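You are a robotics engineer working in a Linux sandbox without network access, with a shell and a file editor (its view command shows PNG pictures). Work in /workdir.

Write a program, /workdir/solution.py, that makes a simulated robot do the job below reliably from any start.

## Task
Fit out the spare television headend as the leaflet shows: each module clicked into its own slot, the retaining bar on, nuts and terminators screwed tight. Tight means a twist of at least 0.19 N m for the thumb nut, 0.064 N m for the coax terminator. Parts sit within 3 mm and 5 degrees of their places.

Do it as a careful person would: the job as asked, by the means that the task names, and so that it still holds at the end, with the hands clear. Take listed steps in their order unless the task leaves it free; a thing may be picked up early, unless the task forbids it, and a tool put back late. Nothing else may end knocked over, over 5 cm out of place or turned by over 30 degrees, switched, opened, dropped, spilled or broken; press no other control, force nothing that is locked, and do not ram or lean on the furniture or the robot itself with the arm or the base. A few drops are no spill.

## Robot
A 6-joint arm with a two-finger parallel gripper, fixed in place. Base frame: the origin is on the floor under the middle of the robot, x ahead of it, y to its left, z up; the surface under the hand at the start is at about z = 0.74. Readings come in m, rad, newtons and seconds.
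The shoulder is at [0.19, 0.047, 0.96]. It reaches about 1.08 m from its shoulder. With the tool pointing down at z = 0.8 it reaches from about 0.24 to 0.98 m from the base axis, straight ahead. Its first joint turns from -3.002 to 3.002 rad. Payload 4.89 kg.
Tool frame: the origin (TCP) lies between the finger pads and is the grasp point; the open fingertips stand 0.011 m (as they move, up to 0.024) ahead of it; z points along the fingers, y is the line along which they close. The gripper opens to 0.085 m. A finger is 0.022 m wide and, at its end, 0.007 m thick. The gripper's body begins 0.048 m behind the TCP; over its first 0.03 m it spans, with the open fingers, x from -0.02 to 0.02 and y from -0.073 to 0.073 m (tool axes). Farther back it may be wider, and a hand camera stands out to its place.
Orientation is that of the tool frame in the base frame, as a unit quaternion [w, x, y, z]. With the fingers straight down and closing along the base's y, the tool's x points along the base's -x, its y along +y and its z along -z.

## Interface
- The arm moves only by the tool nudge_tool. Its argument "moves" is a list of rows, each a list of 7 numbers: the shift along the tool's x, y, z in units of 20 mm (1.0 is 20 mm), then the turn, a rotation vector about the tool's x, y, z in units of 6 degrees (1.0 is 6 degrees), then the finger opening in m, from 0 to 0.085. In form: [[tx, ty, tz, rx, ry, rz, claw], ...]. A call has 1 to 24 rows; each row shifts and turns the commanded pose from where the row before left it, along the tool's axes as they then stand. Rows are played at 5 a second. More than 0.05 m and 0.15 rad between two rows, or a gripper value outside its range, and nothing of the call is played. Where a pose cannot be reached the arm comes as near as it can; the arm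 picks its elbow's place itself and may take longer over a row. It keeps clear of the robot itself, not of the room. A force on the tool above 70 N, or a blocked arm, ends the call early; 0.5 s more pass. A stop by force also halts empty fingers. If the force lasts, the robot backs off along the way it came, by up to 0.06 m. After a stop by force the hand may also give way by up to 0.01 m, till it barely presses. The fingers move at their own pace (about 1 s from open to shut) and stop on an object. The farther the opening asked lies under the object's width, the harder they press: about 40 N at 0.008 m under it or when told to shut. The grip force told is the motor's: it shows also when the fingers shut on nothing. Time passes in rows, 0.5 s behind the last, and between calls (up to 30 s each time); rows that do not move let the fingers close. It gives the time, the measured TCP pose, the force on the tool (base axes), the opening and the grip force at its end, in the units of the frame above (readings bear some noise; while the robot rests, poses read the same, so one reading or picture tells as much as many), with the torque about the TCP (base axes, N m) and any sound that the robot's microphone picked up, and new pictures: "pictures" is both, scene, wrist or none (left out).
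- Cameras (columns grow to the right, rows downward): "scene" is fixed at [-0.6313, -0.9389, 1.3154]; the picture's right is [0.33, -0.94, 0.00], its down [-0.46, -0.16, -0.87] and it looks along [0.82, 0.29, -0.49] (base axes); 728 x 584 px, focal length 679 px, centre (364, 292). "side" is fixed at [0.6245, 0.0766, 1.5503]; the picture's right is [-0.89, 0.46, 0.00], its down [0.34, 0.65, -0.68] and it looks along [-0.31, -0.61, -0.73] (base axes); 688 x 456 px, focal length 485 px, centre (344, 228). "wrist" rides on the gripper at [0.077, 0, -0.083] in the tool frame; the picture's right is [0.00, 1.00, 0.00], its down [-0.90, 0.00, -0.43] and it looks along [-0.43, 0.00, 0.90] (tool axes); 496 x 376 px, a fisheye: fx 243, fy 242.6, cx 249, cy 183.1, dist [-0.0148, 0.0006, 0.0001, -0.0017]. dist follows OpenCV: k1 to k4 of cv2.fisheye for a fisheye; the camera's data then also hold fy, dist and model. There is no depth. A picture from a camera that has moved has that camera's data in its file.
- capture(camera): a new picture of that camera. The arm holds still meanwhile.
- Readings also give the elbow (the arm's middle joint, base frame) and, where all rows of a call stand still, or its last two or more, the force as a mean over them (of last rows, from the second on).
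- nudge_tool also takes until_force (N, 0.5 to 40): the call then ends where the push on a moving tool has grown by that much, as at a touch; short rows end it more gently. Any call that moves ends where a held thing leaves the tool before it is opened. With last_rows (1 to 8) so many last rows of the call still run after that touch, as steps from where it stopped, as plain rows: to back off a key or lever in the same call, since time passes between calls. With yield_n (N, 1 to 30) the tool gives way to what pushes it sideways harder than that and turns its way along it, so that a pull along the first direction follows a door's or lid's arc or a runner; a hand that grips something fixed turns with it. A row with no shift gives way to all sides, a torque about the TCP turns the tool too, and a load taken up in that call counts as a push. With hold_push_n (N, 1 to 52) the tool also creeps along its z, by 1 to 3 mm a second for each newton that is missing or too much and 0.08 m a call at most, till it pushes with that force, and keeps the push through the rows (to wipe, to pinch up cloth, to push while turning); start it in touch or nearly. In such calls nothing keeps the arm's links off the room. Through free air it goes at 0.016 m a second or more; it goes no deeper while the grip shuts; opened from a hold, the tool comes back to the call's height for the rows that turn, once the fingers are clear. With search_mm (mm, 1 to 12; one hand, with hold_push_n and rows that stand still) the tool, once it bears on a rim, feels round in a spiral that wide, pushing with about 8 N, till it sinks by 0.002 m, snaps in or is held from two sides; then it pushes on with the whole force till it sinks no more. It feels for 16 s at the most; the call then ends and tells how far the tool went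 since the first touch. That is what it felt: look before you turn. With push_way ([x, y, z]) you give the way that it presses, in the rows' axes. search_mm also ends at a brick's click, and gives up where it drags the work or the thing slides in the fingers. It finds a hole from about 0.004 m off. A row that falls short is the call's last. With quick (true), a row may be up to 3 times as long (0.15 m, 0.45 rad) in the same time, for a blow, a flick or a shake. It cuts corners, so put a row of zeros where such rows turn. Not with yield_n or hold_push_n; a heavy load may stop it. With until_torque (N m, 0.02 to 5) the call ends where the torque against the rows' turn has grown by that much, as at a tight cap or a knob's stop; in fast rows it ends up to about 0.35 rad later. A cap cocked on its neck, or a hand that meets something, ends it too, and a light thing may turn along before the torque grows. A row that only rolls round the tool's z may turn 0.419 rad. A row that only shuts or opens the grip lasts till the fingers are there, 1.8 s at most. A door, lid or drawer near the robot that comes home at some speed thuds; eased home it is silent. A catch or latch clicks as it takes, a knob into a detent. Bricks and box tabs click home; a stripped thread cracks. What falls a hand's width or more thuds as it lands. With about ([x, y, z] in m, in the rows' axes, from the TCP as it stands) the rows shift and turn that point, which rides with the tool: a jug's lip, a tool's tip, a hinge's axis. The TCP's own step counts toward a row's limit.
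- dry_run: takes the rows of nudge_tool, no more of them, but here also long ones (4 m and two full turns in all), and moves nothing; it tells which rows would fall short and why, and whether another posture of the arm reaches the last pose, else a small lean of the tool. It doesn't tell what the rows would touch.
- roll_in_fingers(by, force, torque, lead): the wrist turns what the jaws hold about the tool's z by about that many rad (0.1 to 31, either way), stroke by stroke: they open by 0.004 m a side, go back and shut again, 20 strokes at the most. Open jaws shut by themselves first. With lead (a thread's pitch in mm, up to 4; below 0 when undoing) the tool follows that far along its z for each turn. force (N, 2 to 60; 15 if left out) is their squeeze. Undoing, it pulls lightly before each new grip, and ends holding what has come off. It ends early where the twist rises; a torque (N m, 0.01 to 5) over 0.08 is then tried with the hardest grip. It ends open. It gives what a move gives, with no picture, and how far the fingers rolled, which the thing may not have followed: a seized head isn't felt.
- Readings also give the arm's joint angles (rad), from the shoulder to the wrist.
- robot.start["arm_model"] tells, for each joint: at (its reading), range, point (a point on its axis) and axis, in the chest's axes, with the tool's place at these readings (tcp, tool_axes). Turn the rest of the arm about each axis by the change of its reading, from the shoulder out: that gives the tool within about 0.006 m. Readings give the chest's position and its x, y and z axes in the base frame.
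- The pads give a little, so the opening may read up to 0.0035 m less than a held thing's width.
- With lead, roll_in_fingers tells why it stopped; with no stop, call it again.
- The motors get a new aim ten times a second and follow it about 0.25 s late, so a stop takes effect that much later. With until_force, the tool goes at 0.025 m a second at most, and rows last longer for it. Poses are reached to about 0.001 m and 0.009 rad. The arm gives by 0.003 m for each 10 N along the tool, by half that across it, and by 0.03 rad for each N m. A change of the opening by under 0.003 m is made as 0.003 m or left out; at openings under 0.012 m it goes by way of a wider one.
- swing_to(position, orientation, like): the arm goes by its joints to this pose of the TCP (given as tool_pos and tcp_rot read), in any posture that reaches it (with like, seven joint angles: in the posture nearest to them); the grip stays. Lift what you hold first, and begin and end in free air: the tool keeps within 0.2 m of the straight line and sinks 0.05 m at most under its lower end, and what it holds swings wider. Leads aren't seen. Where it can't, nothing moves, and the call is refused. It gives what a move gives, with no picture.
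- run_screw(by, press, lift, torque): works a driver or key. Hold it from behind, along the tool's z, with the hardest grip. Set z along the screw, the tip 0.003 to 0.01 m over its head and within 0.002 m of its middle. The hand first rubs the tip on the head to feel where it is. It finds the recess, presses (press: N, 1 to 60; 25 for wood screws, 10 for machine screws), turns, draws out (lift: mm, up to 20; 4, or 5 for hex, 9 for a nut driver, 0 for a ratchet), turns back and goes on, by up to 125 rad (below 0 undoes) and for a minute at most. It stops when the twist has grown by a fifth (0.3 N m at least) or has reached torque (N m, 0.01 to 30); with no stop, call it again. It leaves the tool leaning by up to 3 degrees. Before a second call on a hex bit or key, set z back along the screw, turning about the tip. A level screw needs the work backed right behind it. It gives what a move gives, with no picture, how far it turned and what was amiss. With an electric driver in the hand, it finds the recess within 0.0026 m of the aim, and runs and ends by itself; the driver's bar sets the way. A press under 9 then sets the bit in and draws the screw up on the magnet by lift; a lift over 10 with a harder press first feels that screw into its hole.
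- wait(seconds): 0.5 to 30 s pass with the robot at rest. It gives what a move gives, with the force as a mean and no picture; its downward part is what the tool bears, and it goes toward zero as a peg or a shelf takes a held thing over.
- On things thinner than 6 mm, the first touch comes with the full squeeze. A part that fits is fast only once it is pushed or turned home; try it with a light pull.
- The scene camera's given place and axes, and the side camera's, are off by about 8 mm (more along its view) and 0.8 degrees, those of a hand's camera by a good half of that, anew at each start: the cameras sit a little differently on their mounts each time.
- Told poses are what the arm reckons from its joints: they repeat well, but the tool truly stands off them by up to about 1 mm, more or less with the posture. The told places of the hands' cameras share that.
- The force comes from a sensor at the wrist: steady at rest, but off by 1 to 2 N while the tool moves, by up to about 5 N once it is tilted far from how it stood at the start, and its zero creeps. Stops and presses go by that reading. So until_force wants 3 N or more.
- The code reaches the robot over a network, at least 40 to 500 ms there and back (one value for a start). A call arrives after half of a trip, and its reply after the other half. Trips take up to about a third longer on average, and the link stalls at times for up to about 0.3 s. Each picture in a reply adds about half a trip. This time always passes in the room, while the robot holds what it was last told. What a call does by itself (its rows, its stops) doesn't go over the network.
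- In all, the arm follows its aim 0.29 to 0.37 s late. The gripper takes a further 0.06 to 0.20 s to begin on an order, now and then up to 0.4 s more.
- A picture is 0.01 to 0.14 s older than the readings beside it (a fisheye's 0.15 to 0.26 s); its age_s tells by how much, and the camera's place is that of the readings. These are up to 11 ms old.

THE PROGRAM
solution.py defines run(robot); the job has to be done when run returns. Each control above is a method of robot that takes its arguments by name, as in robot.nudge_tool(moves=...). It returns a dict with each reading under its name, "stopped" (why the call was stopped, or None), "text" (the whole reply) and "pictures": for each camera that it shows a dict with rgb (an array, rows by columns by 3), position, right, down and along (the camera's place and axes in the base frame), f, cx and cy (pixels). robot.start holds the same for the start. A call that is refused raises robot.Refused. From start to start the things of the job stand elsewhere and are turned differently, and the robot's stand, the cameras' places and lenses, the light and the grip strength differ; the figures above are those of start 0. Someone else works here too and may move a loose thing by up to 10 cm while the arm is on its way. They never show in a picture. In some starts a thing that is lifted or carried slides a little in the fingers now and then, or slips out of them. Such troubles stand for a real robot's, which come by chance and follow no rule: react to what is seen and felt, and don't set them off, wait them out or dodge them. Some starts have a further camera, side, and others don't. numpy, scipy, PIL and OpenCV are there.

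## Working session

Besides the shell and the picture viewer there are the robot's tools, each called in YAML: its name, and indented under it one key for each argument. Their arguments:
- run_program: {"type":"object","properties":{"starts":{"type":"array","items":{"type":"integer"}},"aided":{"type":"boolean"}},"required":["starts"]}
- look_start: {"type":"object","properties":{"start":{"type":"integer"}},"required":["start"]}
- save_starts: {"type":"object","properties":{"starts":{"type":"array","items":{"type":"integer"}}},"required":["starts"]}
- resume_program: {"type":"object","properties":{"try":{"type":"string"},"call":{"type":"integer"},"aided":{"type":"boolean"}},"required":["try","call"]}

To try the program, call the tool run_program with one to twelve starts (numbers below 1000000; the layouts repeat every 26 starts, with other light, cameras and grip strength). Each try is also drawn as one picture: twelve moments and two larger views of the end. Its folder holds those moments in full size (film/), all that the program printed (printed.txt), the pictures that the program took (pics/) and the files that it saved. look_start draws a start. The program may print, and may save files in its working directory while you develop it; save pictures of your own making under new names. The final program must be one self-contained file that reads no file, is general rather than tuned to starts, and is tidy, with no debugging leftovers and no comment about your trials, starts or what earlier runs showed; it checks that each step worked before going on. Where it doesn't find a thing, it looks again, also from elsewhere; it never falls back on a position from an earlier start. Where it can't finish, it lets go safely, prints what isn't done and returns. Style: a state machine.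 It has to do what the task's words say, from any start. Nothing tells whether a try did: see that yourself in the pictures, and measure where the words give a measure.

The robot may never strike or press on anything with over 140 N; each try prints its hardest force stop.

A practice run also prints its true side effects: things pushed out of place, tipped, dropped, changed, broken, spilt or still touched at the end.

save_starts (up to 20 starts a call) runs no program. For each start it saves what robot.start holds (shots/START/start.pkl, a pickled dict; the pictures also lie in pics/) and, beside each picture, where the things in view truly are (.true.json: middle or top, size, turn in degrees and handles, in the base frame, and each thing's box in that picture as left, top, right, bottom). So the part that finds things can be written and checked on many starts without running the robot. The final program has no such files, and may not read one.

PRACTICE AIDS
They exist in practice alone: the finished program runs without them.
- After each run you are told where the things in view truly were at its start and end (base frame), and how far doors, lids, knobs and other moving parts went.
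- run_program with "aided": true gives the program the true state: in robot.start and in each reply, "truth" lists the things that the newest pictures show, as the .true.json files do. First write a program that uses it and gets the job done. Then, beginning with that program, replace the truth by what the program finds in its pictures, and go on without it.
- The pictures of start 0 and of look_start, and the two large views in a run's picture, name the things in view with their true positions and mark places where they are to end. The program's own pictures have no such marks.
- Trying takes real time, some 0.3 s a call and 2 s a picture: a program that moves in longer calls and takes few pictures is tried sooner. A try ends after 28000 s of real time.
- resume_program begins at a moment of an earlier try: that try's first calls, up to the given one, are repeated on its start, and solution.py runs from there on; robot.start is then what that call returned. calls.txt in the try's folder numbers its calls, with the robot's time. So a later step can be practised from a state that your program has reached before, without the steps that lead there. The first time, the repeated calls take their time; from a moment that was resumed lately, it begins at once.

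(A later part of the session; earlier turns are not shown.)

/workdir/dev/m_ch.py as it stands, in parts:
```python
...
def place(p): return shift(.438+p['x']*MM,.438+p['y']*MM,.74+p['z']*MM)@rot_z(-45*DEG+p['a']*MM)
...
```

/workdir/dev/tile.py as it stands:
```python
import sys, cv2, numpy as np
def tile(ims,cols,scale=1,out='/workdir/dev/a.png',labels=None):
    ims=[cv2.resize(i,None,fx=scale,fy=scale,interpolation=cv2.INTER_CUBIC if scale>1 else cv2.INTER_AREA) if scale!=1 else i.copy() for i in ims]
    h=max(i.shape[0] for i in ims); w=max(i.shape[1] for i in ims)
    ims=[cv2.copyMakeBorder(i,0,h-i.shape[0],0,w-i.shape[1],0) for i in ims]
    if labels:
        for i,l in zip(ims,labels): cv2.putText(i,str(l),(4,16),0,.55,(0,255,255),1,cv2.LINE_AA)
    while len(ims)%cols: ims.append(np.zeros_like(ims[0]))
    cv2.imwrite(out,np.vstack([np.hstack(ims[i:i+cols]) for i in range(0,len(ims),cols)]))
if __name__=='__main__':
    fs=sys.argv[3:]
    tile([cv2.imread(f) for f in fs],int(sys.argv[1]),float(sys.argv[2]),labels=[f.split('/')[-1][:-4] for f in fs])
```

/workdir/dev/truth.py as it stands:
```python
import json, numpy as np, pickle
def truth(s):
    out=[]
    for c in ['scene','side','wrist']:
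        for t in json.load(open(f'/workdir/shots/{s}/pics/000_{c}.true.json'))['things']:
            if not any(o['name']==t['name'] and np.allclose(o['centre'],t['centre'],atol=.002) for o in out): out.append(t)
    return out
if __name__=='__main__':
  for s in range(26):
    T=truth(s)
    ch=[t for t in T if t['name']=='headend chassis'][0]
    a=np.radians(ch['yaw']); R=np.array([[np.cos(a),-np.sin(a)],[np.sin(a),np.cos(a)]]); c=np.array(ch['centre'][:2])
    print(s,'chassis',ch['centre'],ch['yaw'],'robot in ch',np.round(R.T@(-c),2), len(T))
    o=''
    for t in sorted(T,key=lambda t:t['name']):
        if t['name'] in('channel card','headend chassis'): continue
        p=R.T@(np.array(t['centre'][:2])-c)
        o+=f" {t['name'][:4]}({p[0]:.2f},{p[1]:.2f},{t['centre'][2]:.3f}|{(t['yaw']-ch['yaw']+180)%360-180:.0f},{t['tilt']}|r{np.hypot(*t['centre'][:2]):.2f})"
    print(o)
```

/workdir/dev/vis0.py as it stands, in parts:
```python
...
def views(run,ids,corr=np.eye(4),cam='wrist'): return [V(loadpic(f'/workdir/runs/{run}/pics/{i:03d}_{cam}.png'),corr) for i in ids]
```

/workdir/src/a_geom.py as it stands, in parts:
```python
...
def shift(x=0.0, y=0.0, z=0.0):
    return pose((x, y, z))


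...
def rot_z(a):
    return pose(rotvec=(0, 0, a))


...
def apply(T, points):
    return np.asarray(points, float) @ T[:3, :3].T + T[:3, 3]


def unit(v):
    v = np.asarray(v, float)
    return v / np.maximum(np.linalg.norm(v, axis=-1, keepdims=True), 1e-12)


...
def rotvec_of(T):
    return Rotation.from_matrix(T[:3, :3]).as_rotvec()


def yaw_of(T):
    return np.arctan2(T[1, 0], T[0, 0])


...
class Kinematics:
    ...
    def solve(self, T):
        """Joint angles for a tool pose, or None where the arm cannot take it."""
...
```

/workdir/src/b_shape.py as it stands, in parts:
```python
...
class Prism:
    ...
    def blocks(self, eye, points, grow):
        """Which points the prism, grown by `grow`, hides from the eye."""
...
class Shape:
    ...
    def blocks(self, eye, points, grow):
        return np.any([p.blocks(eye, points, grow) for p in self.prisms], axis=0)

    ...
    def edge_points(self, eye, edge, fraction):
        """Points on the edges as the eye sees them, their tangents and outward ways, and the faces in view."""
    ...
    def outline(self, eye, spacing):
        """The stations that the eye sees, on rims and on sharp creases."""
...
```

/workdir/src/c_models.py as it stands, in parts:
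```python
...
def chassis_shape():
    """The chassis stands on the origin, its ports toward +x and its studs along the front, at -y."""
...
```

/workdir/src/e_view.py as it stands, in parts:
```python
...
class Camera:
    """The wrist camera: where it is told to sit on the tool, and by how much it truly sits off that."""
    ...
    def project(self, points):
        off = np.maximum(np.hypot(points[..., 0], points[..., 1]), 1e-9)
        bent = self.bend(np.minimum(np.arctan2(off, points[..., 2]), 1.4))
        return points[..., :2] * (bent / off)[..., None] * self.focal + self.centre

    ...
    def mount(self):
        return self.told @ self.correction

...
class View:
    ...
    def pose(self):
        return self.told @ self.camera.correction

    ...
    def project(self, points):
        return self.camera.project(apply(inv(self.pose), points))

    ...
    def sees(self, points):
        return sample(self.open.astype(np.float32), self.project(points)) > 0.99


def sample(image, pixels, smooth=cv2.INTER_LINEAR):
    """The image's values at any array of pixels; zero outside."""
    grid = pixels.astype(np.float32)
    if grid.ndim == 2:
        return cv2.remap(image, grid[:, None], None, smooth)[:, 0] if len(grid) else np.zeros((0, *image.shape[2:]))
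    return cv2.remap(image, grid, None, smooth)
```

run_program:
  starts: [0,1,2,4,5,7,9,10,11,16,22,24]

```text
start 0: the program ran to its end; ended at 81 s after 19 calls; force stops 0; side effects: none; picture: runs/011_start0/film.png
truly, at the start (base frame, m): retaining bar middle [0.315, -0.905, 0.747], turned 55.0 degrees; power module middle [0.368, -0.724, 0.763], turned 132.0 degrees; fan module middle [-0.075, -0.927, 0.758], turned 84.0 degrees; channel card middle [0.62, -0.391, 0.799], turned -120.0 degrees; channel card middle [0.501, -0.377, 0.799], turned -120.0 degrees; channel card middle [0.643, -0.351, 0.799], turned -120.0 degrees; channel card middle [0.57, -0.257, 0.799], turned -120.0 degrees; channel card middle [0.597, -0.431, 0.799], turned -120.0 degrees; channel card middle [0.547, -0.297, 0.799], turned -120.0 degrees; blank filler middle [0.306, -0.443, 0.752], turned 125.0 degrees; thumb nut middle [0.032, -0.697, 0.748], turned -93.0 degrees; thumb nut middle [0.088, -0.821, 0.748], turned 84.0 degrees; coax terminator middle [0.02, -0.869, 0.747], turned -56.0 degrees; coax terminator middle [0.05, -0.611, 0.747], turned -128.0 degrees; headend chassis middle [0.332, -0.615, 0.799], turned -135.0 degrees; card stand middle [0.585, -0.345, 0.758], turned -120.0 degrees
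truly, at the end (base frame, m): retaining bar middle [0.315, -0.905, 0.747], turned 55.0 degrees; power module middle [0.368, -0.724, 0.763], turned 132.0 degrees; fan module middle [-0.075, -0.927, 0.758], turned 84.0 degrees; channel card middle [0.62, -0.391, 0.799], turned -120.0 degrees; channel card middle [0.501, -0.377, 0.799], turned -120.0 degrees; channel card middle [0.643, -0.351, 0.799], turned -120.0 degrees; channel card middle [0.57, -0.257, 0.799], turned -120.0 degrees; channel card middle [0.597, -0.431, 0.799], turned -120.0 degrees; channel card middle [0.547, -0.297, 0.799], turned -120.0 degrees; blank filler middle [0.306, -0.443, 0.752], turned 125.0 degrees; thumb nut middle [0.032, -0.697, 0.748], turned -93.0 degrees; thumb nut middle [0.088, -0.821, 0.748], turned 84.0 degrees; coax terminator middle [0.02, -0.869, 0.747], turned -56.0 degrees; coax terminator middle [0.05, -0.611, 0.747], turned -128.0 degrees; headend chassis middle [0.332, -0.615, 0.799], turned -135.0 degrees; module stand middle [0.172, -0.875, 0.758], turned -135.0 degrees

start 1: the program ran to its end; ended at 72 s after 18 calls; force stops 0; side effects: none; picture: runs/011_start1/film.png
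truly, at the start (base frame, m): retaining bar middle [0.299, -0.402, 0.747], turned 19.0 degrees; power module middle [0.337, -0.849, 0.763], turned 51.0 degrees; fan module middle [0.026, -0.868, 0.758], turned -68.0 degrees; channel card middle [0.606, -0.336, 0.799], turned -130.0 degrees; channel card middle [0.493, -0.3, 0.799], turned -130.0 degrees; channel card middle [0.636, -0.301, 0.799], turned -130.0 degrees; channel card middle [0.582, -0.195, 0.799], turned -130.0 degrees; channel card middle [0.577, -0.371, 0.799], turned -130.0 degrees; channel card middle [0.552, -0.23, 0.799], turned -130.0 degrees; blank filler middle [0.438, -0.206, 0.752], turned 139.0 degrees; thumb nut middle [0.065, -0.706, 0.748], turned -140.0 degrees; thumb nut middle [0.43, -0.703, 0.748], turned 132.0 degrees; coax terminator middle [0.125, -0.763, 0.747], turned -34.0 degrees; coax terminator middle [0.176, -0.58, 0.747], turned -21.0 degrees; headend chassis middle [0.368, -0.58, 0.799], turned -135.0 degrees
truly, at the end (base frame, m): retaining bar middle [0.299, -0.402, 0.747], turned 19.0 degrees; power module middle [0.337, -0.849, 0.763], turned 51.0 degrees; fan module middle [0.026, -0.868, 0.758], turned -68.0 degrees; channel card middle [0.606, -0.336, 0.799], turned -130.0 degrees; channel card middle [0.493, -0.3, 0.799], turned -130.0 degrees; channel card middle [0.636, -0.301, 0.799], turned -130.0 degrees; channel card middle [0.582, -0.195, 0.799], turned -130.0 degrees; channel card middle [0.577, -0.371, 0.799], turned -130.0 degrees; channel card middle [0.552, -0.23, 0.799], turned -130.0 degrees; blank filler middle [0.438, -0.206, 0.752], turned 139.0 degrees; thumb nut middle [0.065, -0.706, 0.748], turned -140.0 degrees; thumb nut middle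 [0.43, -0.703, 0.748], turned 132.0 degrees; coax terminator middle [0.125, -0.763, 0.747], turned -34.0 degrees; coax terminator middle [0.176, -0.58, 0.747], turned -21.0 degrees; headend chassis middle [0.368, -0.58, 0.799], turned -135.0 degrees; module stand middle [0.207, -0.84, 0.758], turned -135.0 degrees

start 2: the program ran to its end; ended at 69 s after 18 calls; force stops 0; side effects: none; picture: runs/011_start2/film.png
truly, at the start (base frame, m): retaining bar middle [0.557, -0.7, 0.747], turned 54.0 degrees; power module middle [0.157, -0.663, 0.763], turned 43.0 degrees; fan module middle [0.01, -0.761, 0.758], turned 34.0 degrees; channel card middle [0.686, -0.478, 0.799], turned -136.0 degrees; channel card middle [0.577, -0.431, 0.799], turned -136.0 degrees; channel card middle [0.719, -0.446, 0.799], turned -136.0 degrees; channel card middle [0.676, -0.335, 0.799], turned -136.0 degrees; channel card middle [0.653, -0.51, 0.799], turned -136.0 degrees; channel card middle [0.643, -0.367, 0.799], turned -136.0 degrees; blank filler middle [0.746, -0.264, 0.752], turned -110.0 degrees; thumb nut middle [0.509, -0.861, 0.748], turned 135.0 degrees; thumb nut middle [0.245, -0.61, 0.748], turned -174.0 degrees; coax terminator middle [0.093, -0.92, 0.747], turned -163.0 degrees; coax terminator middle [0.35, -0.91, 0.747], turned -109.0 degrees; headend chassis middle [0.403, -0.615, 0.799], turned -135.0 degrees; card stand middle [0.666, -0.424, 0.758], turned -136.0 degrees
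truly, at the end (base frame, m): retaining bar middle [0.557, -0.7, 0.747], turned 54.0 degrees; power module middle [0.157, -0.663, 0.763], turned 43.0 degrees; fan module middle [0.01, -0.761, 0.758], turned 34.0 degrees; channel card middle [0.686, -0.478, 0.799], turned -136.0 degrees; channel card middle [0.577, -0.431, 0.799], turned -136.0 degrees; channel card middle [0.719, -0.446, 0.799], turned -136.0 degrees; channel card middle [0.676, -0.335, 0.799], turned -136.0 degrees; channel card middle [0.653, -0.51, 0.799], turned -136.0 degrees; channel card middle [0.643, -0.367, 0.799], turned -136.0 degrees; blank filler middle [0.746, -0.264, 0.752], turned -110.0 degrees; thumb nut middle [0.509, -0.861, 0.748], turned 135.0 degrees; thumb nut middle [0.245, -0.61, 0.748], turned -174.0 degrees; coax terminator middle [0.093, -0.92, 0.747], turned -163.0 degrees; coax terminator middle [0.35, -0.91, 0.747], turned -109.0 degrees; headend chassis middle [0.403, -0.615, 0.799], turned -135.0 degrees; module stand middle [0.242, -0.875, 0.758], turned -135.0 degrees

start 4: the program ran to its end; ended at 71 s after 19 calls; force stops 0; side effects: none; picture: runs/011_start4/film.png
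truly, at the start (base frame, m): retaining bar middle [0.652, -0.579, 0.747], turned 52.0 degrees; power module middle [0.429, -0.89, 0.763], turned -107.0 degrees; fan module middle [0.186, -0.997, 0.758], turned -124.0 degrees; channel card middle [0.652, -0.413, 0.799], turned -137.0 degrees; channel card middle [0.544, -0.363, 0.799], turned -137.0 degrees; channel card middle [0.686, -0.381, 0.799], turned -137.0 degrees; channel card middle [0.645, -0.269, 0.799], turned -137.0 degrees; channel card middle [0.619, -0.444, 0.799], turned -137.0 degrees; channel card middle [0.611, -0.301, 0.799], turned -137.0 degrees; blank filler middle [0.455, -0.321, 0.752], turned 140.0 degrees; thumb nut middle [0.231, -0.49, 0.748], turned -160.0 degrees; thumb nut middle [0.187, -0.813, 0.748], turned -69.0 degrees; coax terminator middle [0.05, -0.828, 0.747], turned 105.0 degrees; coax terminator middle [0.028, -0.875, 0.747], turned -170.0 degrees; card stand middle [0.633, -0.358, 0.758], turned -137.0 degrees
truly, at the end (base frame, m): retaining bar middle [0.652, -0.579, 0.747], turned 52.0 degrees; power module middle [0.429, -0.89, 0.763], turned -107.0 degrees; fan module middle [0.186, -0.997, 0.758], turned -124.0 degrees; channel card middle [0.652, -0.413, 0.799], turned -137.0 degrees; channel card middle [0.544, -0.363, 0.799], turned -137.0 degrees; channel card middle [0.686, -0.381, 0.799], turned -137.0 degrees; channel card middle [0.645, -0.269, 0.799], turned -137.0 degrees; channel card middle [0.619, -0.444, 0.799], turned -137.0 degrees; channel card middle [0.611, -0.301, 0.799], turned -137.0 degrees; blank filler middle [0.455, -0.321, 0.752], turned 140.0 degrees; thumb nut middle [0.231, -0.49, 0.748], turned -160.0 degrees; thumb nut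 middle [0.187, -0.813, 0.748], turned -69.0 degrees; coax terminator middle [0.05, -0.828, 0.747], turned 105.0 degrees; coax terminator middle [0.028, -0.875, 0.747], turned -170.0 degrees; headend chassis middle [0.474, -0.615, 0.799], turned -135.0 degrees; module stand middle [0.313, -0.875, 0.758], turned -135.0 degrees

start 5: the program ran to its end; ended at 69 s after 17 calls; force stops 0; side effects: none; picture: runs/011_start5/film.png
truly, at the start (base frame, m): retaining bar middle [0.528, -0.127, 0.747], turned 107.0 degrees; power module middle [0.662, -0.525, 0.763], turned -26.0 degrees; fan module middle [0.775, -0.705, 0.758], turned -154.0 degrees; channel card middle [0.779, 0.172, 0.799], turned -66.0 degrees; channel card middle [0.697, 0.086, 0.799], turned -66.0 degrees; channel card middle [0.76, 0.214, 0.799], turned -66.0 degrees; channel card middle [0.641, 0.212, 0.799], turned -66.0 degrees; channel card middle [0.797, 0.13, 0.799], turned -66.0 degrees; channel card middle [0.66, 0.17, 0.799], turned -66.0 degrees; blank filler middle [0.834, -0.104, 0.752], turned 36.0 degrees; thumb nut middle [0.554, -0.512, 0.748], turned 39.0 degrees; thumb nut middle [0.598, -0.64, 0.748], turned 100.0 degrees; coax terminator middle [0.652, -0.716, 0.747], turned 91.0 degrees; coax terminator middle [0.606, -0.362, 0.747], turned 142.0 degrees; headend chassis middle [0.72, -0.2, 0.799], turned -90.0 degrees; card stand middle [0.721, 0.172, 0.758], turned -66.0 degrees
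truly, at the end (base frame, m): retaining bar middle [0.528, -0.127, 0.747], turned 107.0 degrees; power module middle [0.662, -0.525, 0.763], turned -26.0 degrees; fan module middle [0.775, -0.705, 0.758], turned -154.0 degrees; channel card middle [0.779, 0.172, 0.799], turned -66.0 degrees; channel card middle [0.697, 0.086, 0.799], turned -66.0 degrees; channel card middle [0.76, 0.214, 0.799], turned -66.0 degrees; channel card middle [0.641, 0.212, 0.799], turned -66.0 degrees; channel card middle [0.797, 0.13, 0.799], turned -66.0 degrees; channel card middle [0.66, 0.17, 0.799], turned -66.0 degrees; blank filler middle [0.834, -0.104, 0.752], turned 36.0 degrees; thumb nut middle [0.554, -0.512, 0.748], turned 39.0 degrees; thumb nut middle [0.598, -0.64, 0.748], turned 100.0 degrees; coax terminator middle [0.652, -0.716, 0.747], turned 91.0 degrees; coax terminator middle [0.606, -0.362, 0.747], turned 142.0 degrees; headend chassis middle [0.72, -0.2, 0.799], turned -90.0 degrees; module stand middle [0.79, -0.497, 0.758], turned -90.0 degrees

start 7: the program ran to its end; ended at 83 s after 19 calls; force stops 0; side effects: none; picture: runs/011_start7/film.png
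truly, at the start (base frame, m): retaining bar middle [0.688, -0.577, 0.747], turned 55.0 degrees; power module middle [0.318, -0.463, 0.763], turned -158.0 degrees; fan module middle [0.202, -0.915, 0.758], turned 117.0 degrees; channel card middle [0.722, -0.308, 0.799], turned -148.0 degrees; channel card middle [0.625, -0.239, 0.799], turned -148.0 degrees; channel card middle [0.761, -0.284, 0.799], turned -148.0 degrees; channel card middle [0.742, -0.166, 0.799], turned -148.0 degrees; channel card middle [0.683, -0.333, 0.799], turned -148.0 degrees; channel card middle [0.703, -0.191, 0.799], turned -148.0 degrees; blank filler middle [0.576, -0.15, 0.752], turned -139.0 degrees; thumb nut middle [0.05, -0.696, 0.748], turned 25.0 degrees; thumb nut middle [0.295, -0.654, 0.748], turned 35.0 degrees; coax terminator middle [0.513, -0.666, 0.747], turned 164.0 degrees; coax terminator middle [0.496, -0.745, 0.747], turned 145.0 degrees; card stand middle [0.714, -0.251, 0.758], turned -148.0 degrees
truly, at the end (base frame, m): retaining bar middle [0.688, -0.577, 0.747], turned 55.0 degrees; power module middle [0.318, -0.463, 0.763], turned -158.0 degrees; fan module middle [0.202, -0.915, 0.758], turned 117.0 degrees; channel card middle [0.722, -0.308, 0.799], turned -148.0 degrees; channel card middle [0.625, -0.239, 0.799], turned -148.0 degrees; channel card middle [0.761, -0.284, 0.799], turned -148.0 degrees; channel card middle [0.742, -0.166, 0.799], turned -148.0 degrees; channel card middle [0.683, -0.333, 0.799], turned -148.0 degrees; channel card middle [0.703, -0.191, 0.799], turned -148.0 degrees; blank filler middle [0.576, -0.15, 0.752], turned -139.0 degrees; thumb nut middle [0.05, -0.696, 0.748], turned 25.0 degrees; thumb nut middle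 [0.295, -0.654, 0.748], turned 35.0 degrees; coax terminator middle [0.513, -0.666, 0.747], turned 164.0 degrees; coax terminator middle [0.496, -0.745, 0.747], turned 145.0 degrees; headend chassis middle [0.509, -0.509, 0.799], turned -135.0 degrees; module stand middle [0.348, -0.769, 0.758], turned -135.0 degrees

start 9: the program ran to its end; ended at 64 s after 16 calls; force stops 0; side effects: none; picture: runs/011_start9/film.png
truly, at the start (base frame, m): retaining bar middle [0.355, 0.388, 0.747], turned 114.0 degrees; power module middle [0.738, 0.12, 0.763], turned -30.0 degrees; fan module middle [0.483, -0.16, 0.758], turned -175.0 degrees; channel card middle [0.733, 0.562, 0.799], turned -91.0 degrees; channel card middle [0.623, 0.517, 0.799], turned -91.0 degrees; channel card middle [0.734, 0.608, 0.799], turned -91.0 degrees; channel card middle [0.624, 0.655, 0.799], turned -91.0 degrees; channel card middle [0.733, 0.516, 0.799], turned -91.0 degrees; channel card middle [0.624, 0.609, 0.799], turned -91.0 degrees; blank filler middle [0.359, 0.462, 0.761], turned 18.0 degrees; thumb nut middle [0.583, -0.188, 0.748], turned 111.0 degrees; thumb nut middle [0.455, 0.135, 0.748], turned 164.0 degrees; coax terminator middle [0.754, -0.013, 0.747], turned -63.0 degrees; coax terminator middle [0.277, -0.065, 0.747], turned -107.0 degrees; headend chassis middle [0.57, 0.25, 0.799], turned -90.0 degrees; card stand middle [0.681, 0.585, 0.758], turned -91.0 degrees
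truly, at the end (base frame, m): retaining bar middle [0.355, 0.388, 0.747], turned 114.0 degrees; power module middle [0.738, 0.12, 0.763], turned -30.0 degrees; fan module middle [0.483, -0.16, 0.758], turned -175.0 degrees; channel card middle [0.733, 0.562, 0.799], turned -91.0 degrees; channel card middle [0.623, 0.517, 0.799], turned -91.0 degrees; channel card middle [0.734, 0.608, 0.799], turned -91.0 degrees; channel card middle [0.624, 0.655, 0.799], turned -91.0 degrees; channel card middle [0.733, 0.516, 0.799], turned -91.0 degrees; channel card middle [0.624, 0.609, 0.799], turned -91.0 degrees; blank filler middle [0.359, 0.462, 0.761], turned 18.0 degrees; thumb nut middle [0.583, -0.188, 0.748], turned 111.0 degrees; thumb nut middle [0.455, 0.135, 0.748], turned 164.0 degrees; coax terminator middle [0.754, -0.013, 0.747], turned -63.0 degrees; coax terminator middle [0.277, -0.065, 0.747], turned -107.0 degrees; headend chassis middle [0.57, 0.25, 0.799], turned -90.0 degrees; module stand middle [0.64, -0.048, 0.758], turned -90.0 degrees

start 10: the program ran to its end; ended at 68 s after 17 calls; force stops 0; side effects: none; picture: runs/011_start10/film.png
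truly, at the start (base frame, m): retaining bar middle [0.506, -0.088, 0.747], turned -79.0 degrees; power module middle [0.729, -0.566, 0.763], turned -62.0 degrees; fan module middle [0.783, -0.235, 0.758], turned 29.0 degrees; channel card middle [0.714, 0.232, 0.799], turned -102.0 degrees; channel card middle [0.597, 0.21, 0.799], turned -102.0 degrees; channel card middle [0.724, 0.277, 0.799], turned -102.0 degrees; channel card middle [0.626, 0.345, 0.799], turned -102.0 degrees; channel card middle [0.705, 0.187, 0.799], turned -102.0 degrees; channel card middle [0.617, 0.3, 0.799], turned -102.0 degrees; blank filler middle [0.768, 0.057, 0.752], turned 62.0 degrees; thumb nut middle [0.425, -0.196, 0.748], turned 127.0 degrees; thumb nut middle [0.724, -0.057, 0.748], turned 57.0 degrees; coax terminator middle [0.781, -0.343, 0.747], turned -108.0 degrees; coax terminator middle [0.373, -0.306, 0.747], turned 113.0 degrees; headend chassis middle [0.62, -0.1, 0.799], turned -90.0 degrees; card stand middle [0.667, 0.266, 0.758], turned -102.0 degrees
truly, at the end (base frame, m): retaining bar middle [0.506, -0.088, 0.747], turned -79.0 degrees; power module middle [0.729, -0.566, 0.763], turned -62.0 degrees; fan module middle [0.783, -0.235, 0.758], turned 29.0 degrees; channel card middle [0.714, 0.232, 0.799], turned -102.0 degrees; channel card middle [0.597, 0.21, 0.799], turned -102.0 degrees; channel card middle [0.724, 0.277, 0.799], turned -102.0 degrees; channel card middle [0.626, 0.345, 0.799], turned -102.0 degrees; channel card middle [0.705, 0.187, 0.799], turned -102.0 degrees; channel card middle [0.617, 0.3, 0.799], turned -102.0 degrees; blank filler middle [0.768, 0.057, 0.752], turned 62.0 degrees; thumb nut middle [0.425, -0.196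, 0.748], turned 127.0 degrees; thumb nut middle [0.724, -0.057, 0.748], turned 57.0 degrees; coax terminator middle [0.781, -0.343, 0.747], turned -108.0 degrees; coax terminator middle [0.373, -0.306, 0.747], turned 113.0 degrees; headend chassis middle [0.62, -0.1, 0.799], turned -90.0 degrees; module stand middle [0.69, -0.398, 0.758], turned -90.0 degrees

start 11: the program ran to its end; ended at 66 s after 17 calls; force stops 0; side effects: none; picture: runs/011_start11/film.png
truly, at the start (base frame, m): retaining bar middle [0.61, 0.409, 0.747], turned -43.0 degrees; power module middle [0.984, 0.133, 0.763], turned -84.0 degrees; fan module middle [0.773, 0.181, 0.758], turned -74.0 degrees; channel card middle [0.464, 0.654, 0.799], turned -43.0 degrees; channel card middle [0.423, 0.542, 0.799], turned -43.0 degrees; channel card middle [0.431, 0.685, 0.799], turned -43.0 degrees; channel card middle [0.322, 0.636, 0.799], turned -43.0 degrees; channel card middle [0.498, 0.622, 0.799], turned -43.0 degrees; channel card middle [0.356, 0.604, 0.799], turned -43.0 degrees; blank filler middle [0.274, 0.711, 0.752], turned 105.0 degrees; thumb nut middle [0.63, 0.246, 0.748], turned 85.0 degrees; thumb nut middle [0.681, 0.272, 0.748], turned 157.0 degrees; coax terminator middle [1.076, 0.209, 0.747], turned 32.0 degrees; coax terminator middle [0.726, 0.064, 0.747], turned -113.0 degrees
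truly, at the end (base frame, m): retaining bar middle [0.61, 0.409, 0.747], turned -43.0 degrees; power module middle [0.984, 0.133, 0.763], turned -84.0 degrees; fan module middle [0.773, 0.181, 0.758], turned -74.0 degrees; channel card middle [0.464, 0.654, 0.799], turned -43.0 degrees; channel card middle [0.423, 0.542, 0.799], turned -43.0 degrees; channel card middle [0.431, 0.685, 0.799], turned -43.0 degrees; channel card middle [0.322, 0.636, 0.799], turned -43.0 degrees; channel card middle [0.498, 0.622, 0.799], turned -43.0 degrees; channel card middle [0.356, 0.604, 0.799], turned -43.0 degrees; blank filler middle [0.274, 0.711, 0.752], turned 105.0 degrees; thumb nut middle [0.63, 0.246, 0.748], turned 85.0 degrees; thumb nut middle [0.681, 0.272, 0.748], turned 157.0 degrees; coax terminator middle [1.076, 0.209, 0.747], turned 32.0 degrees; coax terminator middle [0.726, 0.064, 0.747], turned -113.0 degrees; headend chassis middle [0.686, 0.474, 0.799], turned -45.0 degrees; module stand middle [0.946, 0.313, 0.758], turned -45.0 degrees

start 16: the program ran to its end; ended at 74 s after 19 calls; force stops 0; side effects: none; picture: runs/011_start16/film.png
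truly, at the start (base frame, m): retaining bar middle [0.535, -0.61, 0.747], turned -132.0 degrees; power module middle [0.016, -0.665, 0.763], turned 94.0 degrees; fan module middle [-0.043, -0.926, 0.758], turned 11.0 degrees; channel card middle [0.625, -0.315, 0.799], turned -112.0 degrees; channel card middle [0.506, -0.316, 0.799], turned -112.0 degrees; channel card middle [0.642, -0.272, 0.799], turned -112.0 degrees; channel card middle [0.558, -0.188, 0.799], turned -112.0 degrees; channel card middle [0.607, -0.358, 0.799], turned -112.0 degrees; channel card middle [0.541, -0.231, 0.799], turned -112.0 degrees; blank filler middle [0.279, -0.411, 0.752], turned 145.0 degrees; thumb nut middle [0.124, -0.531, 0.748], turned 90.0 degrees; thumb nut middle [0.256, -0.979, 0.748], turned -70.0 degrees; coax terminator middle [0.194, -0.629, 0.747], turned 81.0 degrees; coax terminator middle [0.312, -0.956, 0.747], turned -127.0 degrees; card stand middle [0.585, -0.274, 0.758], turned -112.0 degrees
truly, at the end (base frame, m): retaining bar middle [0.535, -0.61, 0.747], turned -132.0 degrees; power module middle [0.016, -0.665, 0.763], turned 94.0 degrees; fan module middle [-0.043, -0.926, 0.758], turned 11.0 degrees; channel card middle [0.625, -0.315, 0.799], turned -112.0 degrees; channel card middle [0.506, -0.316, 0.799], turned -112.0 degrees; channel card middle [0.642, -0.272, 0.799], turned -112.0 degrees; channel card middle [0.558, -0.188, 0.799], turned -112.0 degrees; channel card middle [0.607, -0.358, 0.799], turned -112.0 degrees; channel card middle [0.541, -0.231, 0.799], turned -112.0 degrees; blank filler middle [0.279, -0.411, 0.752], turned 145.0 degrees; thumb nut middle [0.124, -0.531, 0.748], turned 90.0 degrees; thumb nut middle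 [0.256, -0.979, 0.748], turned -70.0 degrees; coax terminator middle [0.194, -0.629, 0.747], turned 81.0 degrees; coax terminator middle [0.312, -0.956, 0.747], turned -127.0 degrees; headend chassis middle [0.368, -0.58, 0.799], turned -135.0 degrees; module stand middle [0.207, -0.84, 0.758], turned -135.0 degrees

start 22: the program ran to its end; ended at 73 s after 18 calls; force stops 0; side effects: none; picture: runs/011_start22/film.png
truly, at the start (base frame, m): retaining bar middle [0.21, -0.506, 0.747], turned -136.0 degrees; power module middle [0.388, -0.891, 0.763], turned 48.0 degrees; fan module middle [0.162, -0.963, 0.758], turned -107.0 degrees; channel card middle [0.775, -0.414, 0.799], turned -105.0 degrees; channel card middle [0.657, -0.429, 0.799], turned -105.0 degrees; channel card middle [0.788, -0.37, 0.799], turned -105.0 degrees; channel card middle [0.694, -0.296, 0.799], turned -105.0 degrees; channel card middle [0.763, -0.458, 0.799], turned -105.0 degrees; channel card middle [0.682, -0.34, 0.799], turned -105.0 degrees; blank filler middle [0.521, -0.369, 0.758], turned 93.0 degrees; thumb nut middle [0.188, -0.694, 0.748], turned 28.0 degrees; thumb nut middle [0.457, -0.736, 0.748], turned -115.0 degrees; coax terminator middle [0.08, -0.659, 0.747], turned 44.0 degrees; coax terminator middle [0.172, -0.616, 0.747], turned -174.0 degrees; headend chassis middle [0.439, -0.58, 0.799], turned -135.0 degrees; card stand middle [0.73, -0.378, 0.758], turned -105.0 degrees
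truly, at the end (base frame, m): retaining bar middle [0.21, -0.506, 0.747], turned -136.0 degrees; power module middle [0.388, -0.891, 0.763], turned 48.0 degrees; fan module middle [0.162, -0.963, 0.758], turned -107.0 degrees; channel card middle [0.775, -0.414, 0.799], turned -105.0 degrees; channel card middle [0.657, -0.429, 0.799], turned -105.0 degrees; channel card middle [0.788, -0.37, 0.799], turned -105.0 degrees; channel card middle [0.694, -0.296, 0.799], turned -105.0 degrees; channel card middle [0.763, -0.458, 0.799], turned -105.0 degrees; channel card middle [0.682, -0.34, 0.799], turned -105.0 degrees; blank filler middle [0.521, -0.369, 0.758], turned 93.0 degrees; thumb nut middle [0.188, -0.694, 0.748], turned 28.0 degrees; thumb nut middle [0.457, -0.736, 0.748], turned -115.0 degrees; coax terminator middle [0.08, -0.659, 0.747], turned 44.0 degrees; coax terminator middle [0.172, -0.616, 0.747], turned -174.0 degrees; headend chassis middle [0.439, -0.58, 0.799], turned -135.0 degrees; module stand middle [0.278, -0.84, 0.758], turned -135.0 degrees

start 24: the program ran to its end; ended at 72 s after 19 calls; force stops 0; side effects: none; picture: runs/011_start24/film.png
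truly, at the start (base frame, m): retaining bar middle [0.451, -0.443, 0.747], turned -133.0 degrees; power module middle [0.138, -0.633, 0.763], turned -180.0 degrees; fan module middle [0.263, -0.982, 0.758], turned 85.0 degrees; channel card middle [0.853, -0.399, 0.799], turned -117.0 degrees; channel card middle [0.734, -0.39, 0.799], turned -117.0 degrees; channel card middle [0.873, -0.358, 0.799], turned -117.0 degrees; channel card middle [0.796, -0.267, 0.799], turned -117.0 degrees; channel card middle [0.832, -0.44, 0.799], turned -117.0 degrees; channel card middle [0.775, -0.308, 0.799], turned -117.0 degrees; blank filler middle [0.858, -0.199, 0.752], turned 118.0 degrees; thumb nut middle [0.262, -0.465, 0.748], turned 2.0 degrees; thumb nut middle [0.223, -0.784, 0.748], turned -101.0 degrees; coax terminator middle [0.252, -0.726, 0.747], turned -167.0 degrees; coax terminator middle [0.501, -0.749, 0.747], turned -12.0 degrees; headend chassis middle [0.509, -0.58, 0.799], turned -135.0 degrees
truly, at the end (base frame, m): retaining bar middle [0.451, -0.443, 0.747], turned -133.0 degrees; power module middle [0.138, -0.633, 0.763], turned -180.0 degrees; fan module middle [0.263, -0.982, 0.758], turned 85.0 degrees; channel card middle [0.853, -0.399, 0.799], turned -117.0 degrees; channel card middle [0.734, -0.39, 0.799], turned -117.0 degrees; channel card middle [0.873, -0.358, 0.799], turned -117.0 degrees; channel card middle [0.796, -0.267, 0.799], turned -117.0 degrees; channel card middle [0.832, -0.44, 0.799], turned -117.0 degrees; channel card middle [0.775, -0.308, 0.799], turned -117.0 degrees; blank filler middle [0.858, -0.199, 0.752], turned 118.0 degrees; thumb nut middle [0.262, -0.465, 0.748], turned 2.0 degrees; thumb nut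 middle [0.223, -0.784, 0.748], turned -101.0 degrees; coax terminator middle [0.252, -0.726, 0.747], turned -167.0 degrees; coax terminator middle [0.501, -0.749, 0.747], turned -12.0 degrees; headend chassis middle [0.509, -0.58, 0.799], turned -135.0 degrees; module stand middle [0.348, -0.84, 0.758], turned -135.0 degrees
```

```bash
cd /workdir && cut -c1-120 runs/011_start0/notes.txt | grep -v view | head -20; python3 dev/tile.py 4 1 $(ls runs/011_start0/pics/*_wrist.png | tail -n 14 | head -12)
```

```text
blob 1358 0.3309326171875 -0.6210588216781616 0.3891649842262268 0.12102624773979187 225.55625534057617
   c1 t3.5 n11 p[359.6, -603.8, 1082.8] d[-0.1, -0.0, -0.0] r[1, -1, 0] F[0.3, -0.2, 0.4] o0.0851   
blob 454 0.35875001549720764 -0.6062501072883606 0.3288046419620514 0.09192389994859695 225.0
   c2 t6.4 n6 p[387.2, -588.9, 1082.9] d[-0.3, 0.1, 0.1] r[1, -1, 0] F[0.3, -0.3, 0.3] o0.0851   
blob 432 0.3662499785423279 -0.5987500548362732 0.3075915277004242 0.09192390739917755 225.0
   c3 t11.6 n16 p[535.4, -141.3, 1032.7] d[0.0, -0.4, -0.1] r[3, -2, -4] F[-0.1, -0.0, 0.7] o0.0851   
   c4 t15.6 n12 p[730.4, -357.8, 1034.0] d[-0.4, 0.0, 1.2] r[2, -3, -1] F[-0.5, 1.0, 0.4] o0.0851   
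   c5 t19.4 n11 p[570.4, -572.3, 1033.2] d[-0.3, -0.0, 0.4] r[-3, -4, 1] F[-0.0, 1.0, 0.7] o0.0851   
   c6 t23.5 n12 p[372.6, -770.6, 1032.9] d[-0.1, -0.4, 0.1] r[1, -2, 2] F[-0.0, 0.8, 0.3] o0.0851   
   c7 t27.6 n12 p[108.6, -916.2, 1024.0] d[-0.5, -0.4, -0.0] r[2, -1, -3] F[-0.2, 0.9, 0.8] o0.0851   
   c8 t31.3 n10 p[-29.0, -751.1, 1032.5] d[0.2, 0.1, -0.3] r[-3, 0, 1] F[1.0, 0.4, 0.3] o0.0851   
   c9 t35.4 n12 p[154.9, -539.2, 1032.9] d[0.3, -0.2, 0.1] r[3, -7, 2] F[0.2, 0.7, 0.6] o0.0851   
   c10 t39.5 n12 p[340.3, -329.2, 1032.4] d[0.2, -0.2, -0.4] r[-1, -4, 2] F[0.4, 0.4, 0.8] o0.0851   
   c11 t44.5 n17 p[412.0, -433.3, 996.3] d[0.0, 0.2, 0.2] r[-2, 0, 1] F[0.1, 1.0, 0.5] o0.0851   
   c12 t48.8 n16 p[452.4, -514.3, 946.7] d[0.6, -0.3, 0.8] r[-2, 1, -3] F[0.9, 1.0, 0.3] o0.0851   
   c13 t54.1 n18 p[349.2, -580.3, 945.5] d[0.2, 0.4, 0.4] r[-1, -1, 0] F[0.9, 1.4, -0.1] o0.0851   
   c14 t58.7 n15 p[288.4, -693.9, 945.5] d[0.2, 0.0, 0.6] r[-1, -1, 1] F[1.0, 1.0, 0.4] o0.0851   
   c15 t64.2 n19 p[280.1, -683.2, 940.7] d[0.4, -0.3, 0.6] r[4, -4, -1] F[0.9, 1.1, -0.1] o0.0851   
   c16 t69.0 n19 p[273.0, -663.5, 946.4] d[0.1, 0.4, 1.0] r[1, -1, -1] F[0.3, 0.8, -0.3] o0.0851   
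   c17 t73.2 n13 p[379.4, -623.5, 934.6] d[0.3, -0.5, 0.6] r[-2, 2, -3] F[0.6, 0.8, -0.6] o0.0851   
```

View /workdir/dev/a.png

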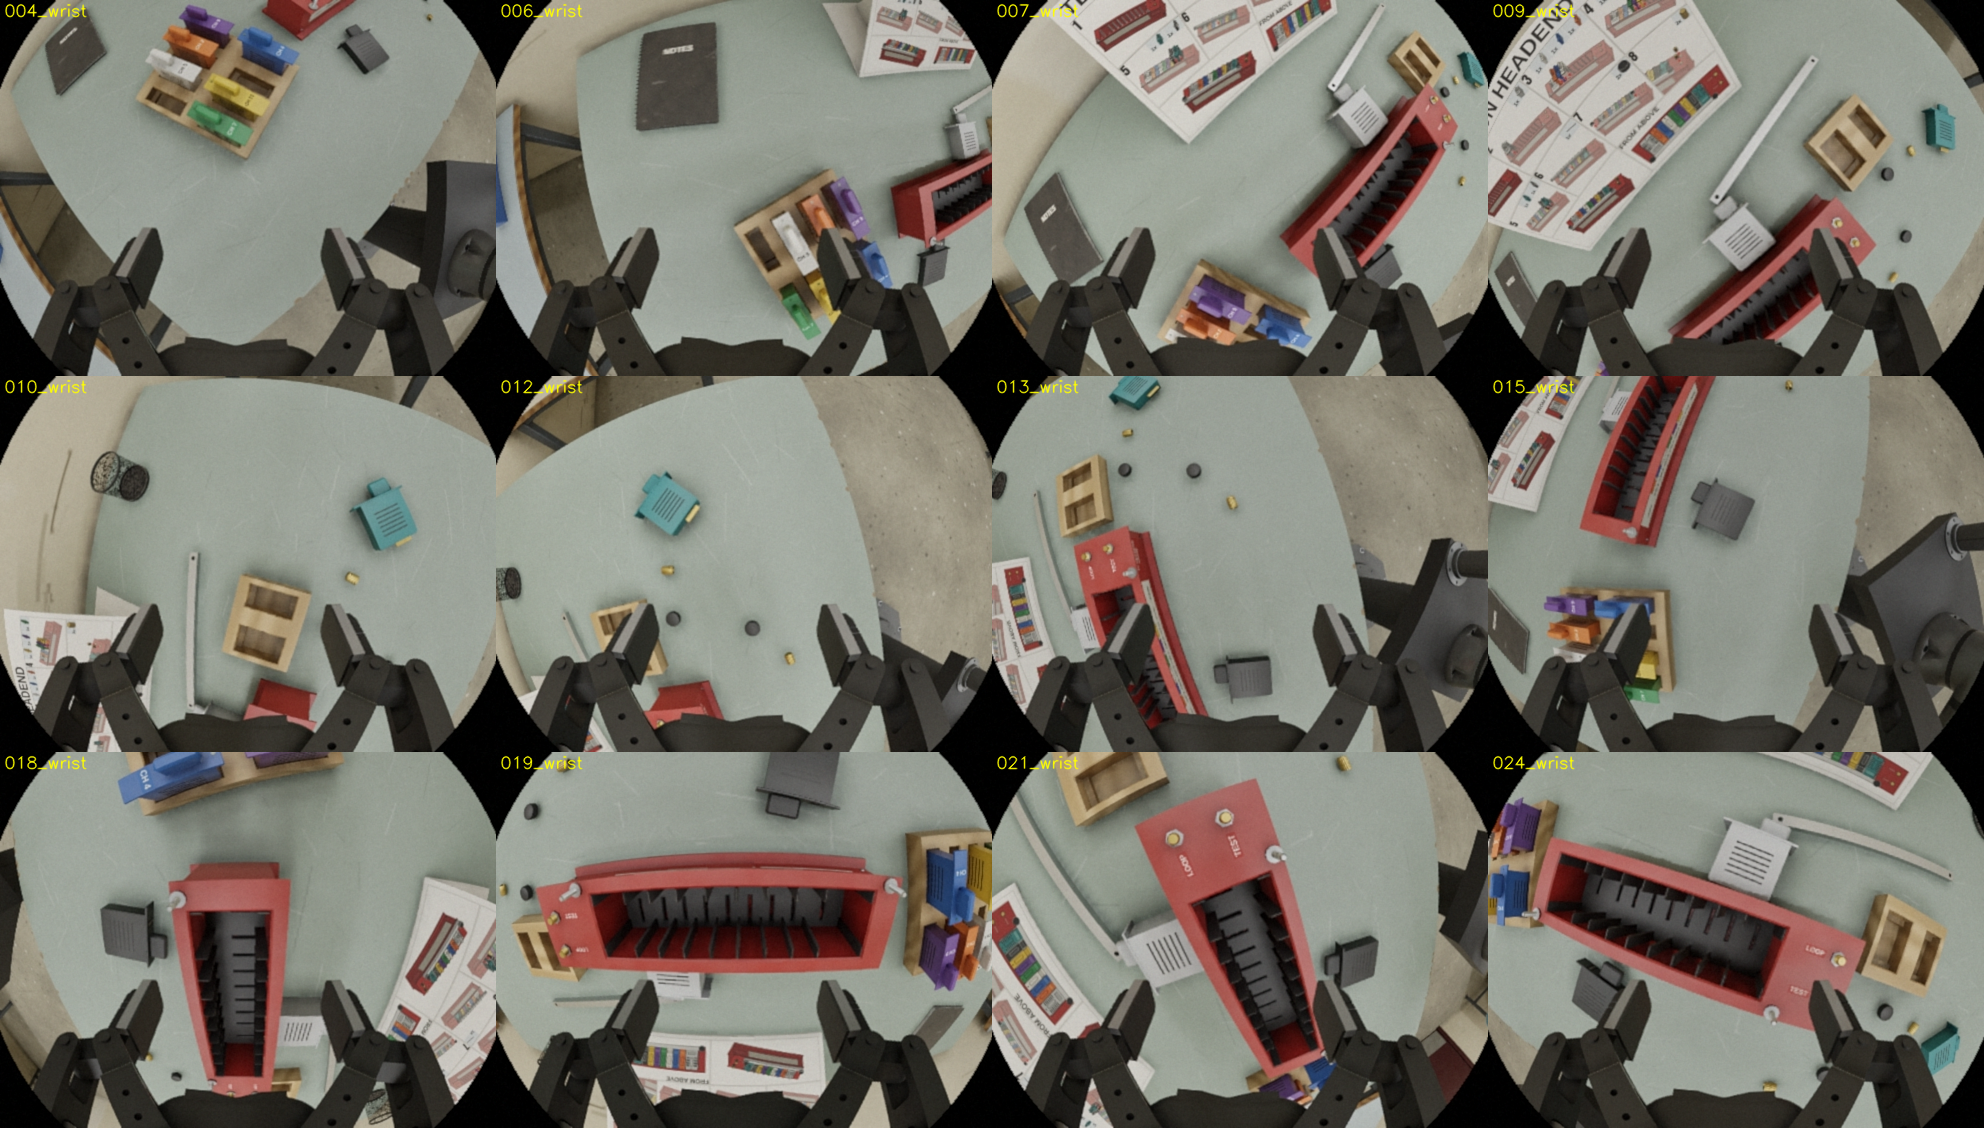

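```bash
cd /workdir && cat > src/f1_edges.py <<'E'
from e_view import *  # BUILD-DROP


# --------------------------------------------------------------------------------------------
# Fine poses, from a shape's edges
# --------------------------------------------------------------------------------------------
def hidden(eye, points, placed, grow):
    """Which points lie behind or inside the placed shapes."""
    out = np.zeros(len(points), bool)
    if len(points) == 0:
        return out
    reach = np.linalg.norm(points - eye, axis=1).max()
    rays = unit(points - eye)
    for shape, T in placed:
        for prism in shape.prisms:
            offset = apply(T, prism.middle[:3, 3]) - eye
            along = np.clip(rays @ offset, 0, reach)
            near = ~out & (offset @ offset - 2 * along * (rays @ offset) + along ** 2 < (np.linalg.norm(prism.half) + grow) ** 2)
            if near.any():
                back = inv(T)
                out[near] = prism.blocks(apply(back, eye), apply(back, points[near]), grow)
    return out


def outline_in(view, shape, T, others):
    """The shape's edge points that the view shows: in its own frame, as pixels, and with their normals."""
    eye = apply(inv(T), view.eye)
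    pixel = np.linalg.norm(eye - shape.centre) / view.camera.focal[0]
    points, along, _, _ = shape.edge_points(eye, *shape.outline(eye, 3 * pixel))
    world = apply(T, points)
    pixels = view.project(world)
    tangent = view.project(apply(T, points + along * pixel)) - pixels
    keep = view.sees(world) & (np.linalg.norm(tangent, axis=1) > 0.2)
    keep &= np.all((pixels > 4) & (pixels < view.camera.size - 5), axis=1)
    keep[keep] = ~hidden(view.eye, world[keep] + 2 * MM * unit(view.eye - world[keep]), others, 0.5 * MM)
    return points[keep], pixels[keep], unit(tangent[keep]) @ [[0, 1], [-1, 0]]


def nearest_edges(view, pixels, normals, reach):
    """How far along each normal the picture has an edge, and how clear that edge is, from 0 to 1."""
    if len(pixels) == 0:
        return np.zeros(0), np.zeros(0)
    steps = np.arange(-reach - 1, reach + 1.01, 0.25)
    lines = pixels[:, None] + steps[:, None] * normals[:, None]
    beside = (normals @ [[0, 1], [-1, 0]])[:, None]
    profile = sum(sample(view.rgb, lines + k * beside, cv2.INTER_CUBIC) for k in (-1, 0, 1)) / 3
    slope = cv2.GaussianBlur(np.linalg.norm(profile[:, 4:] - profile[:, :-4], axis=2), (7, 1), 1.5)
    before, at, after, steps = slope[:, :-2], slope[:, 1:-1], slope[:, 2:], steps[3:-3]
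    merit = np.where((at >= before) & (at > after), at * np.exp(-0.85 * (steps / reach) ** 2), 0)
    best = np.arange(len(pixels)), merit.argmax(axis=1)
    a, b, c = before[best], at[best], after[best]
    offset = steps[best[1]] + 0.125 * (a - c) / np.minimum(a - 2 * b + c, -1e-6)
    return np.clip(offset, -reach, reach), np.where(merit[best] > 0, np.clip((b - 5) / 15, 0, 1), 0)


def fit_edges(shape, T, views, others, spread, axes=None, reaches=(3, 2, 1.5, 1.2), mount_spread=None):
    """Moves a pose until the shape's edges lie on those of the pictures.

    `spread` is how far the pose may plausibly shift (mm) and turn (degrees) along the frame `axes`.
    With `mount_spread` the camera's seat on the tool is corrected too.
    Returns the pose and the share of the edges that were found in place.
    """
    camera = views[0].camera
    axes = shift(*apply(T, shape.centre)) if axes is None else axes
    local, seat = inv(axes) @ T, camera.correction
    scale = np.array(list(spread) + list(mount_spread or [])) * np.resize([MM] * 3 + [DEG] * 3, 12 if mount_spread else 6)

    def poses(x):
        d = x * scale
        return axes @ pose(d[:3], d[3:6]) @ local, seat @ pose(d[6:9], d[9:]) if mount_spread else seat

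    x, support = np.zeros(len(scale)), 0.0
    for reach in reaches:
        T, camera.correction = poses(x)
        seen = [(view, *outline_in(view, shape, T, others)) for view in views]
        offset, clear = map(np.concatenate, zip(*[nearest_edges(view, pixels, normals, reach) for view, _, pixels, normals in seen]))
        if len(offset) < 8:
            return T, 0.0

        def moved(x):
            T, correction = poses(x)
            return np.concatenate([np.sum((camera.project(apply(inv(view.told @ correction) @ T, points)) - pixels) * normals, axis=1)
                                   for view, points, pixels, normals in seen])

        J = np.column_stack([moved(x + 1e-3 * e) / 1e-3 for e in np.eye(len(x))])
        step = np.zeros(len(x))
        for _ in range(8):
            weight = clear / (1 + ((J @ step - offset) / (0.3 * reach)) ** 2) / reach
            step = np.linalg.solve(J.T @ (J * weight[:, None]) + np.eye(len(x)), J.T @ (weight * offset) - x)
        x = x + step
        support = np.mean(np.minimum(1, 3 * clear) * (np.abs(J @ step - offset) < 0.8))
    T, camera.correction = poses(x)
    return T, support
E
cat > dev/data.py <<'E'
import sys,glob,pickle,json,time; sys.path.insert(0,'/workdir/src'); sys.path.insert(0,'/workdir/dev')
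from f1_edges import *
from truth import truth
from tile import tile
np.set_printoptions(suppress=True,linewidth=200,precision=3)
SURV=[0,1,2,4,5,7,9,10,11,16,22,24]
CHS={0:(.332,-.615,-135),1:(.368,-.58,-135),2:(.403,-.615,-135),4:(.474,-.615,-135),5:(.72,-.2,-90),7:(.509,-.509,-135),9:(.57,.25,-90),10:(.62,-.1,-90),11:(.686,.474,-45),16:(.368,-.58,-135),22:(.439,-.58,-135),24:(.509,-.58,-135)}
def load(run):
    L=pickle.load(open(glob.glob(f'/workdir/runs/{run}/log.pkl')[0],'rb'))
    cam=Camera(L['views'][0]['pic'],L['views'][0]['tool'])
    vs=[View(cam,v['pic'],v['tool'],v['opening']) for v in L['views']]
    for i,v in enumerate(vs): v.id=i
    return cam,vs,L
def draw(v,items,scale=2,margin=25,crop=True,others=()):
    pts=[outline_in(v,S,T,others)[1] for S,T in items]; uv=np.vstack(pts)
    lo,hi=(np.maximum(uv.min(0).astype(int)-margin,0),uv.max(0).astype(int)+margin) if crop and len(uv) else (np.zeros(2,int),v.camera.size)
    im=cv2.resize(v.rgb[lo[1]:hi[1],lo[0]:hi[0],::-1].astype(np.uint8),None,fx=scale,fy=scale,interpolation=cv2.INTER_CUBIC)
    for k,p in enumerate(pts):
        for q in (p-lo+.5)*scale-.5: cv2.circle(im,tuple(np.round(q*16).astype(int)),10,[(0,255,0),(255,0,255),(0,0,255),(255,255,0)][k%4],-1,cv2.LINE_AA,4)
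    return im
E
cat > dev/t5.py <<'E'
from data import *
S=chassis_shape(); out={}
rng=np.random.default_rng(0)
for s in SURV:
    cam,vs,L=load(f'011_start{s}'); x,y,a=CHS[s]; T0=shift(x,y,.74)@rot_z(a*DEG); t=time.time()
    use=vs[-14:]
    T,sup=fit_edges(S,T0@pose((*rng.normal(0,.003,2),0),(0,0,rng.normal(0,.01))),use,[],(10,10,10,.01,.01,3),reaches=(8,6,5,4,3,2,1.5,1.2),mount_spread=(4,4,4,1,1,1))
    C=cam.correction; D=inv(T0)@T
    per=[(inv(T)@fit_edges(S,T,[v],[],(2,2,2,.01,.01,.01),reaches=(2,1.5))[0])[:3,3]*1e3 for v in vs[-6:]]
    print(s,'dT',(D[:3,3]*1e3).round(1),(yaw_of(D)*1e3).round(1),'corr',(C[:3,3]*1e3).round(1),(rotvec_of(C)/DEG).round(2),'mount',(cam.mount[:3,3]*1e3).round(1),'sup',sup.round(2),'per',np.abs(per).max(0).round(1),round(time.time()-t,1))
    out[s]=(T,C)
pickle.dump(out,open('cal.pkl','wb'))
E
cd dev && OMP_NUM_THREADS=1 python3 t5.py
```

```text
0 dT [0.2 1.9 0.4] 0.8 corr [ 3.9 -2.3 -1.5] [-0.3   0.18  0.22] mount [ 79.2   3.2 -82.5] sup 0.85 per [0.5 0.3 0.4] 1.7
1 dT [-0.4 -0.5  1. ] 0.1 corr [ 0.1 -1.5 -4.4] [ 0.04 -0.17  0.01] mount [ 80.8   1.4 -85.7] sup 0.89 per [0.4 0.3 0.6] 1.7
2 dT [-0.3  0.3 -0.7] 0.2 corr [ 7.9 -4.6  9.1] [-0.01  0.25 -0.26] mount [ 75.8   8.  -72.2] sup 0.84 per [0.5 0.6 0.7] 1.8
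4 dT [ 0.2 -1.3 -1. ] 0.1 corr [-2.6 -1.3  1.2] [-0.3  -0.11  0.18] mount [ 78.4  -2.3 -80.9] sup 0.84 per [0.7 0.3 0.6] 1.8
5 dT [ 1.1 -0.3 -1. ] 0.2 corr [-0.1  0.6  0.3] [-0.33 -0.07  0.15] mount [ 76.1  -1.2 -82.3] sup 0.86 per [0.8 0.3 0.6] 1.5
7 dT [-1.   1.6 -0.6] 0.8 corr [-2.8 -1.5  3.5] [ 0.15 -0.15 -0.36] mount [ 75.4  -3.2 -78.9] sup 0.88 per [0.5 0.3 0.6] 1.6
9 dT [-0.3 -1.7 -1.3] -0.1 corr [ 2.1 -0.5 -4.7] [-0.43 -0.11 -0.58] mount [ 80.7   1.7 -86.6] sup 0.86 per [1.  0.3 1.3] 1.9
10 dT [ 1.3  0.1 -0.6] -1.0 corr [ 0.6  1.4 -7. ] [-0.97  0.03  0.38] mount [ 78.5  -0.5 -88.9] sup 0.86 per [0.7 0.5 0.8] 1.7
11 dT [0.  0.3 0.7] 0.4 corr [ 0.1 -1.5 -2.6] [-0.01  0.34  0.38] mount [ 78.3   0.4 -84.3] sup 0.87 per [0.5 0.3 0.7] 1.7
16 dT [-1.5 -1.7 -1.2] 1.7 corr [-1.4  0.3 -5.1] [-0.15 -0.01 -0.15] mount [ 79.2   0.1 -87.1] sup 0.86 per [0.7 0.3 0.8] 1.7
22 dT [ 0.6  0.8 -0.2] 0.2 corr [0.4 2.7 7.1] [-0.51  0.14  0.05] mount [ 70.8  -0.4 -77.1] sup 0.85 per [0.7 0.4 1.1] 1.8
24 dT [-0.1  0.6 -1.4] 0.9 corr [ 1.  -3.4 -5.3] [-0.4   0.29 -0.46] mount [ 81.6  -0.4 -85.6] sup 0.82 per [0.8 0.5 0.8] 2.0
```

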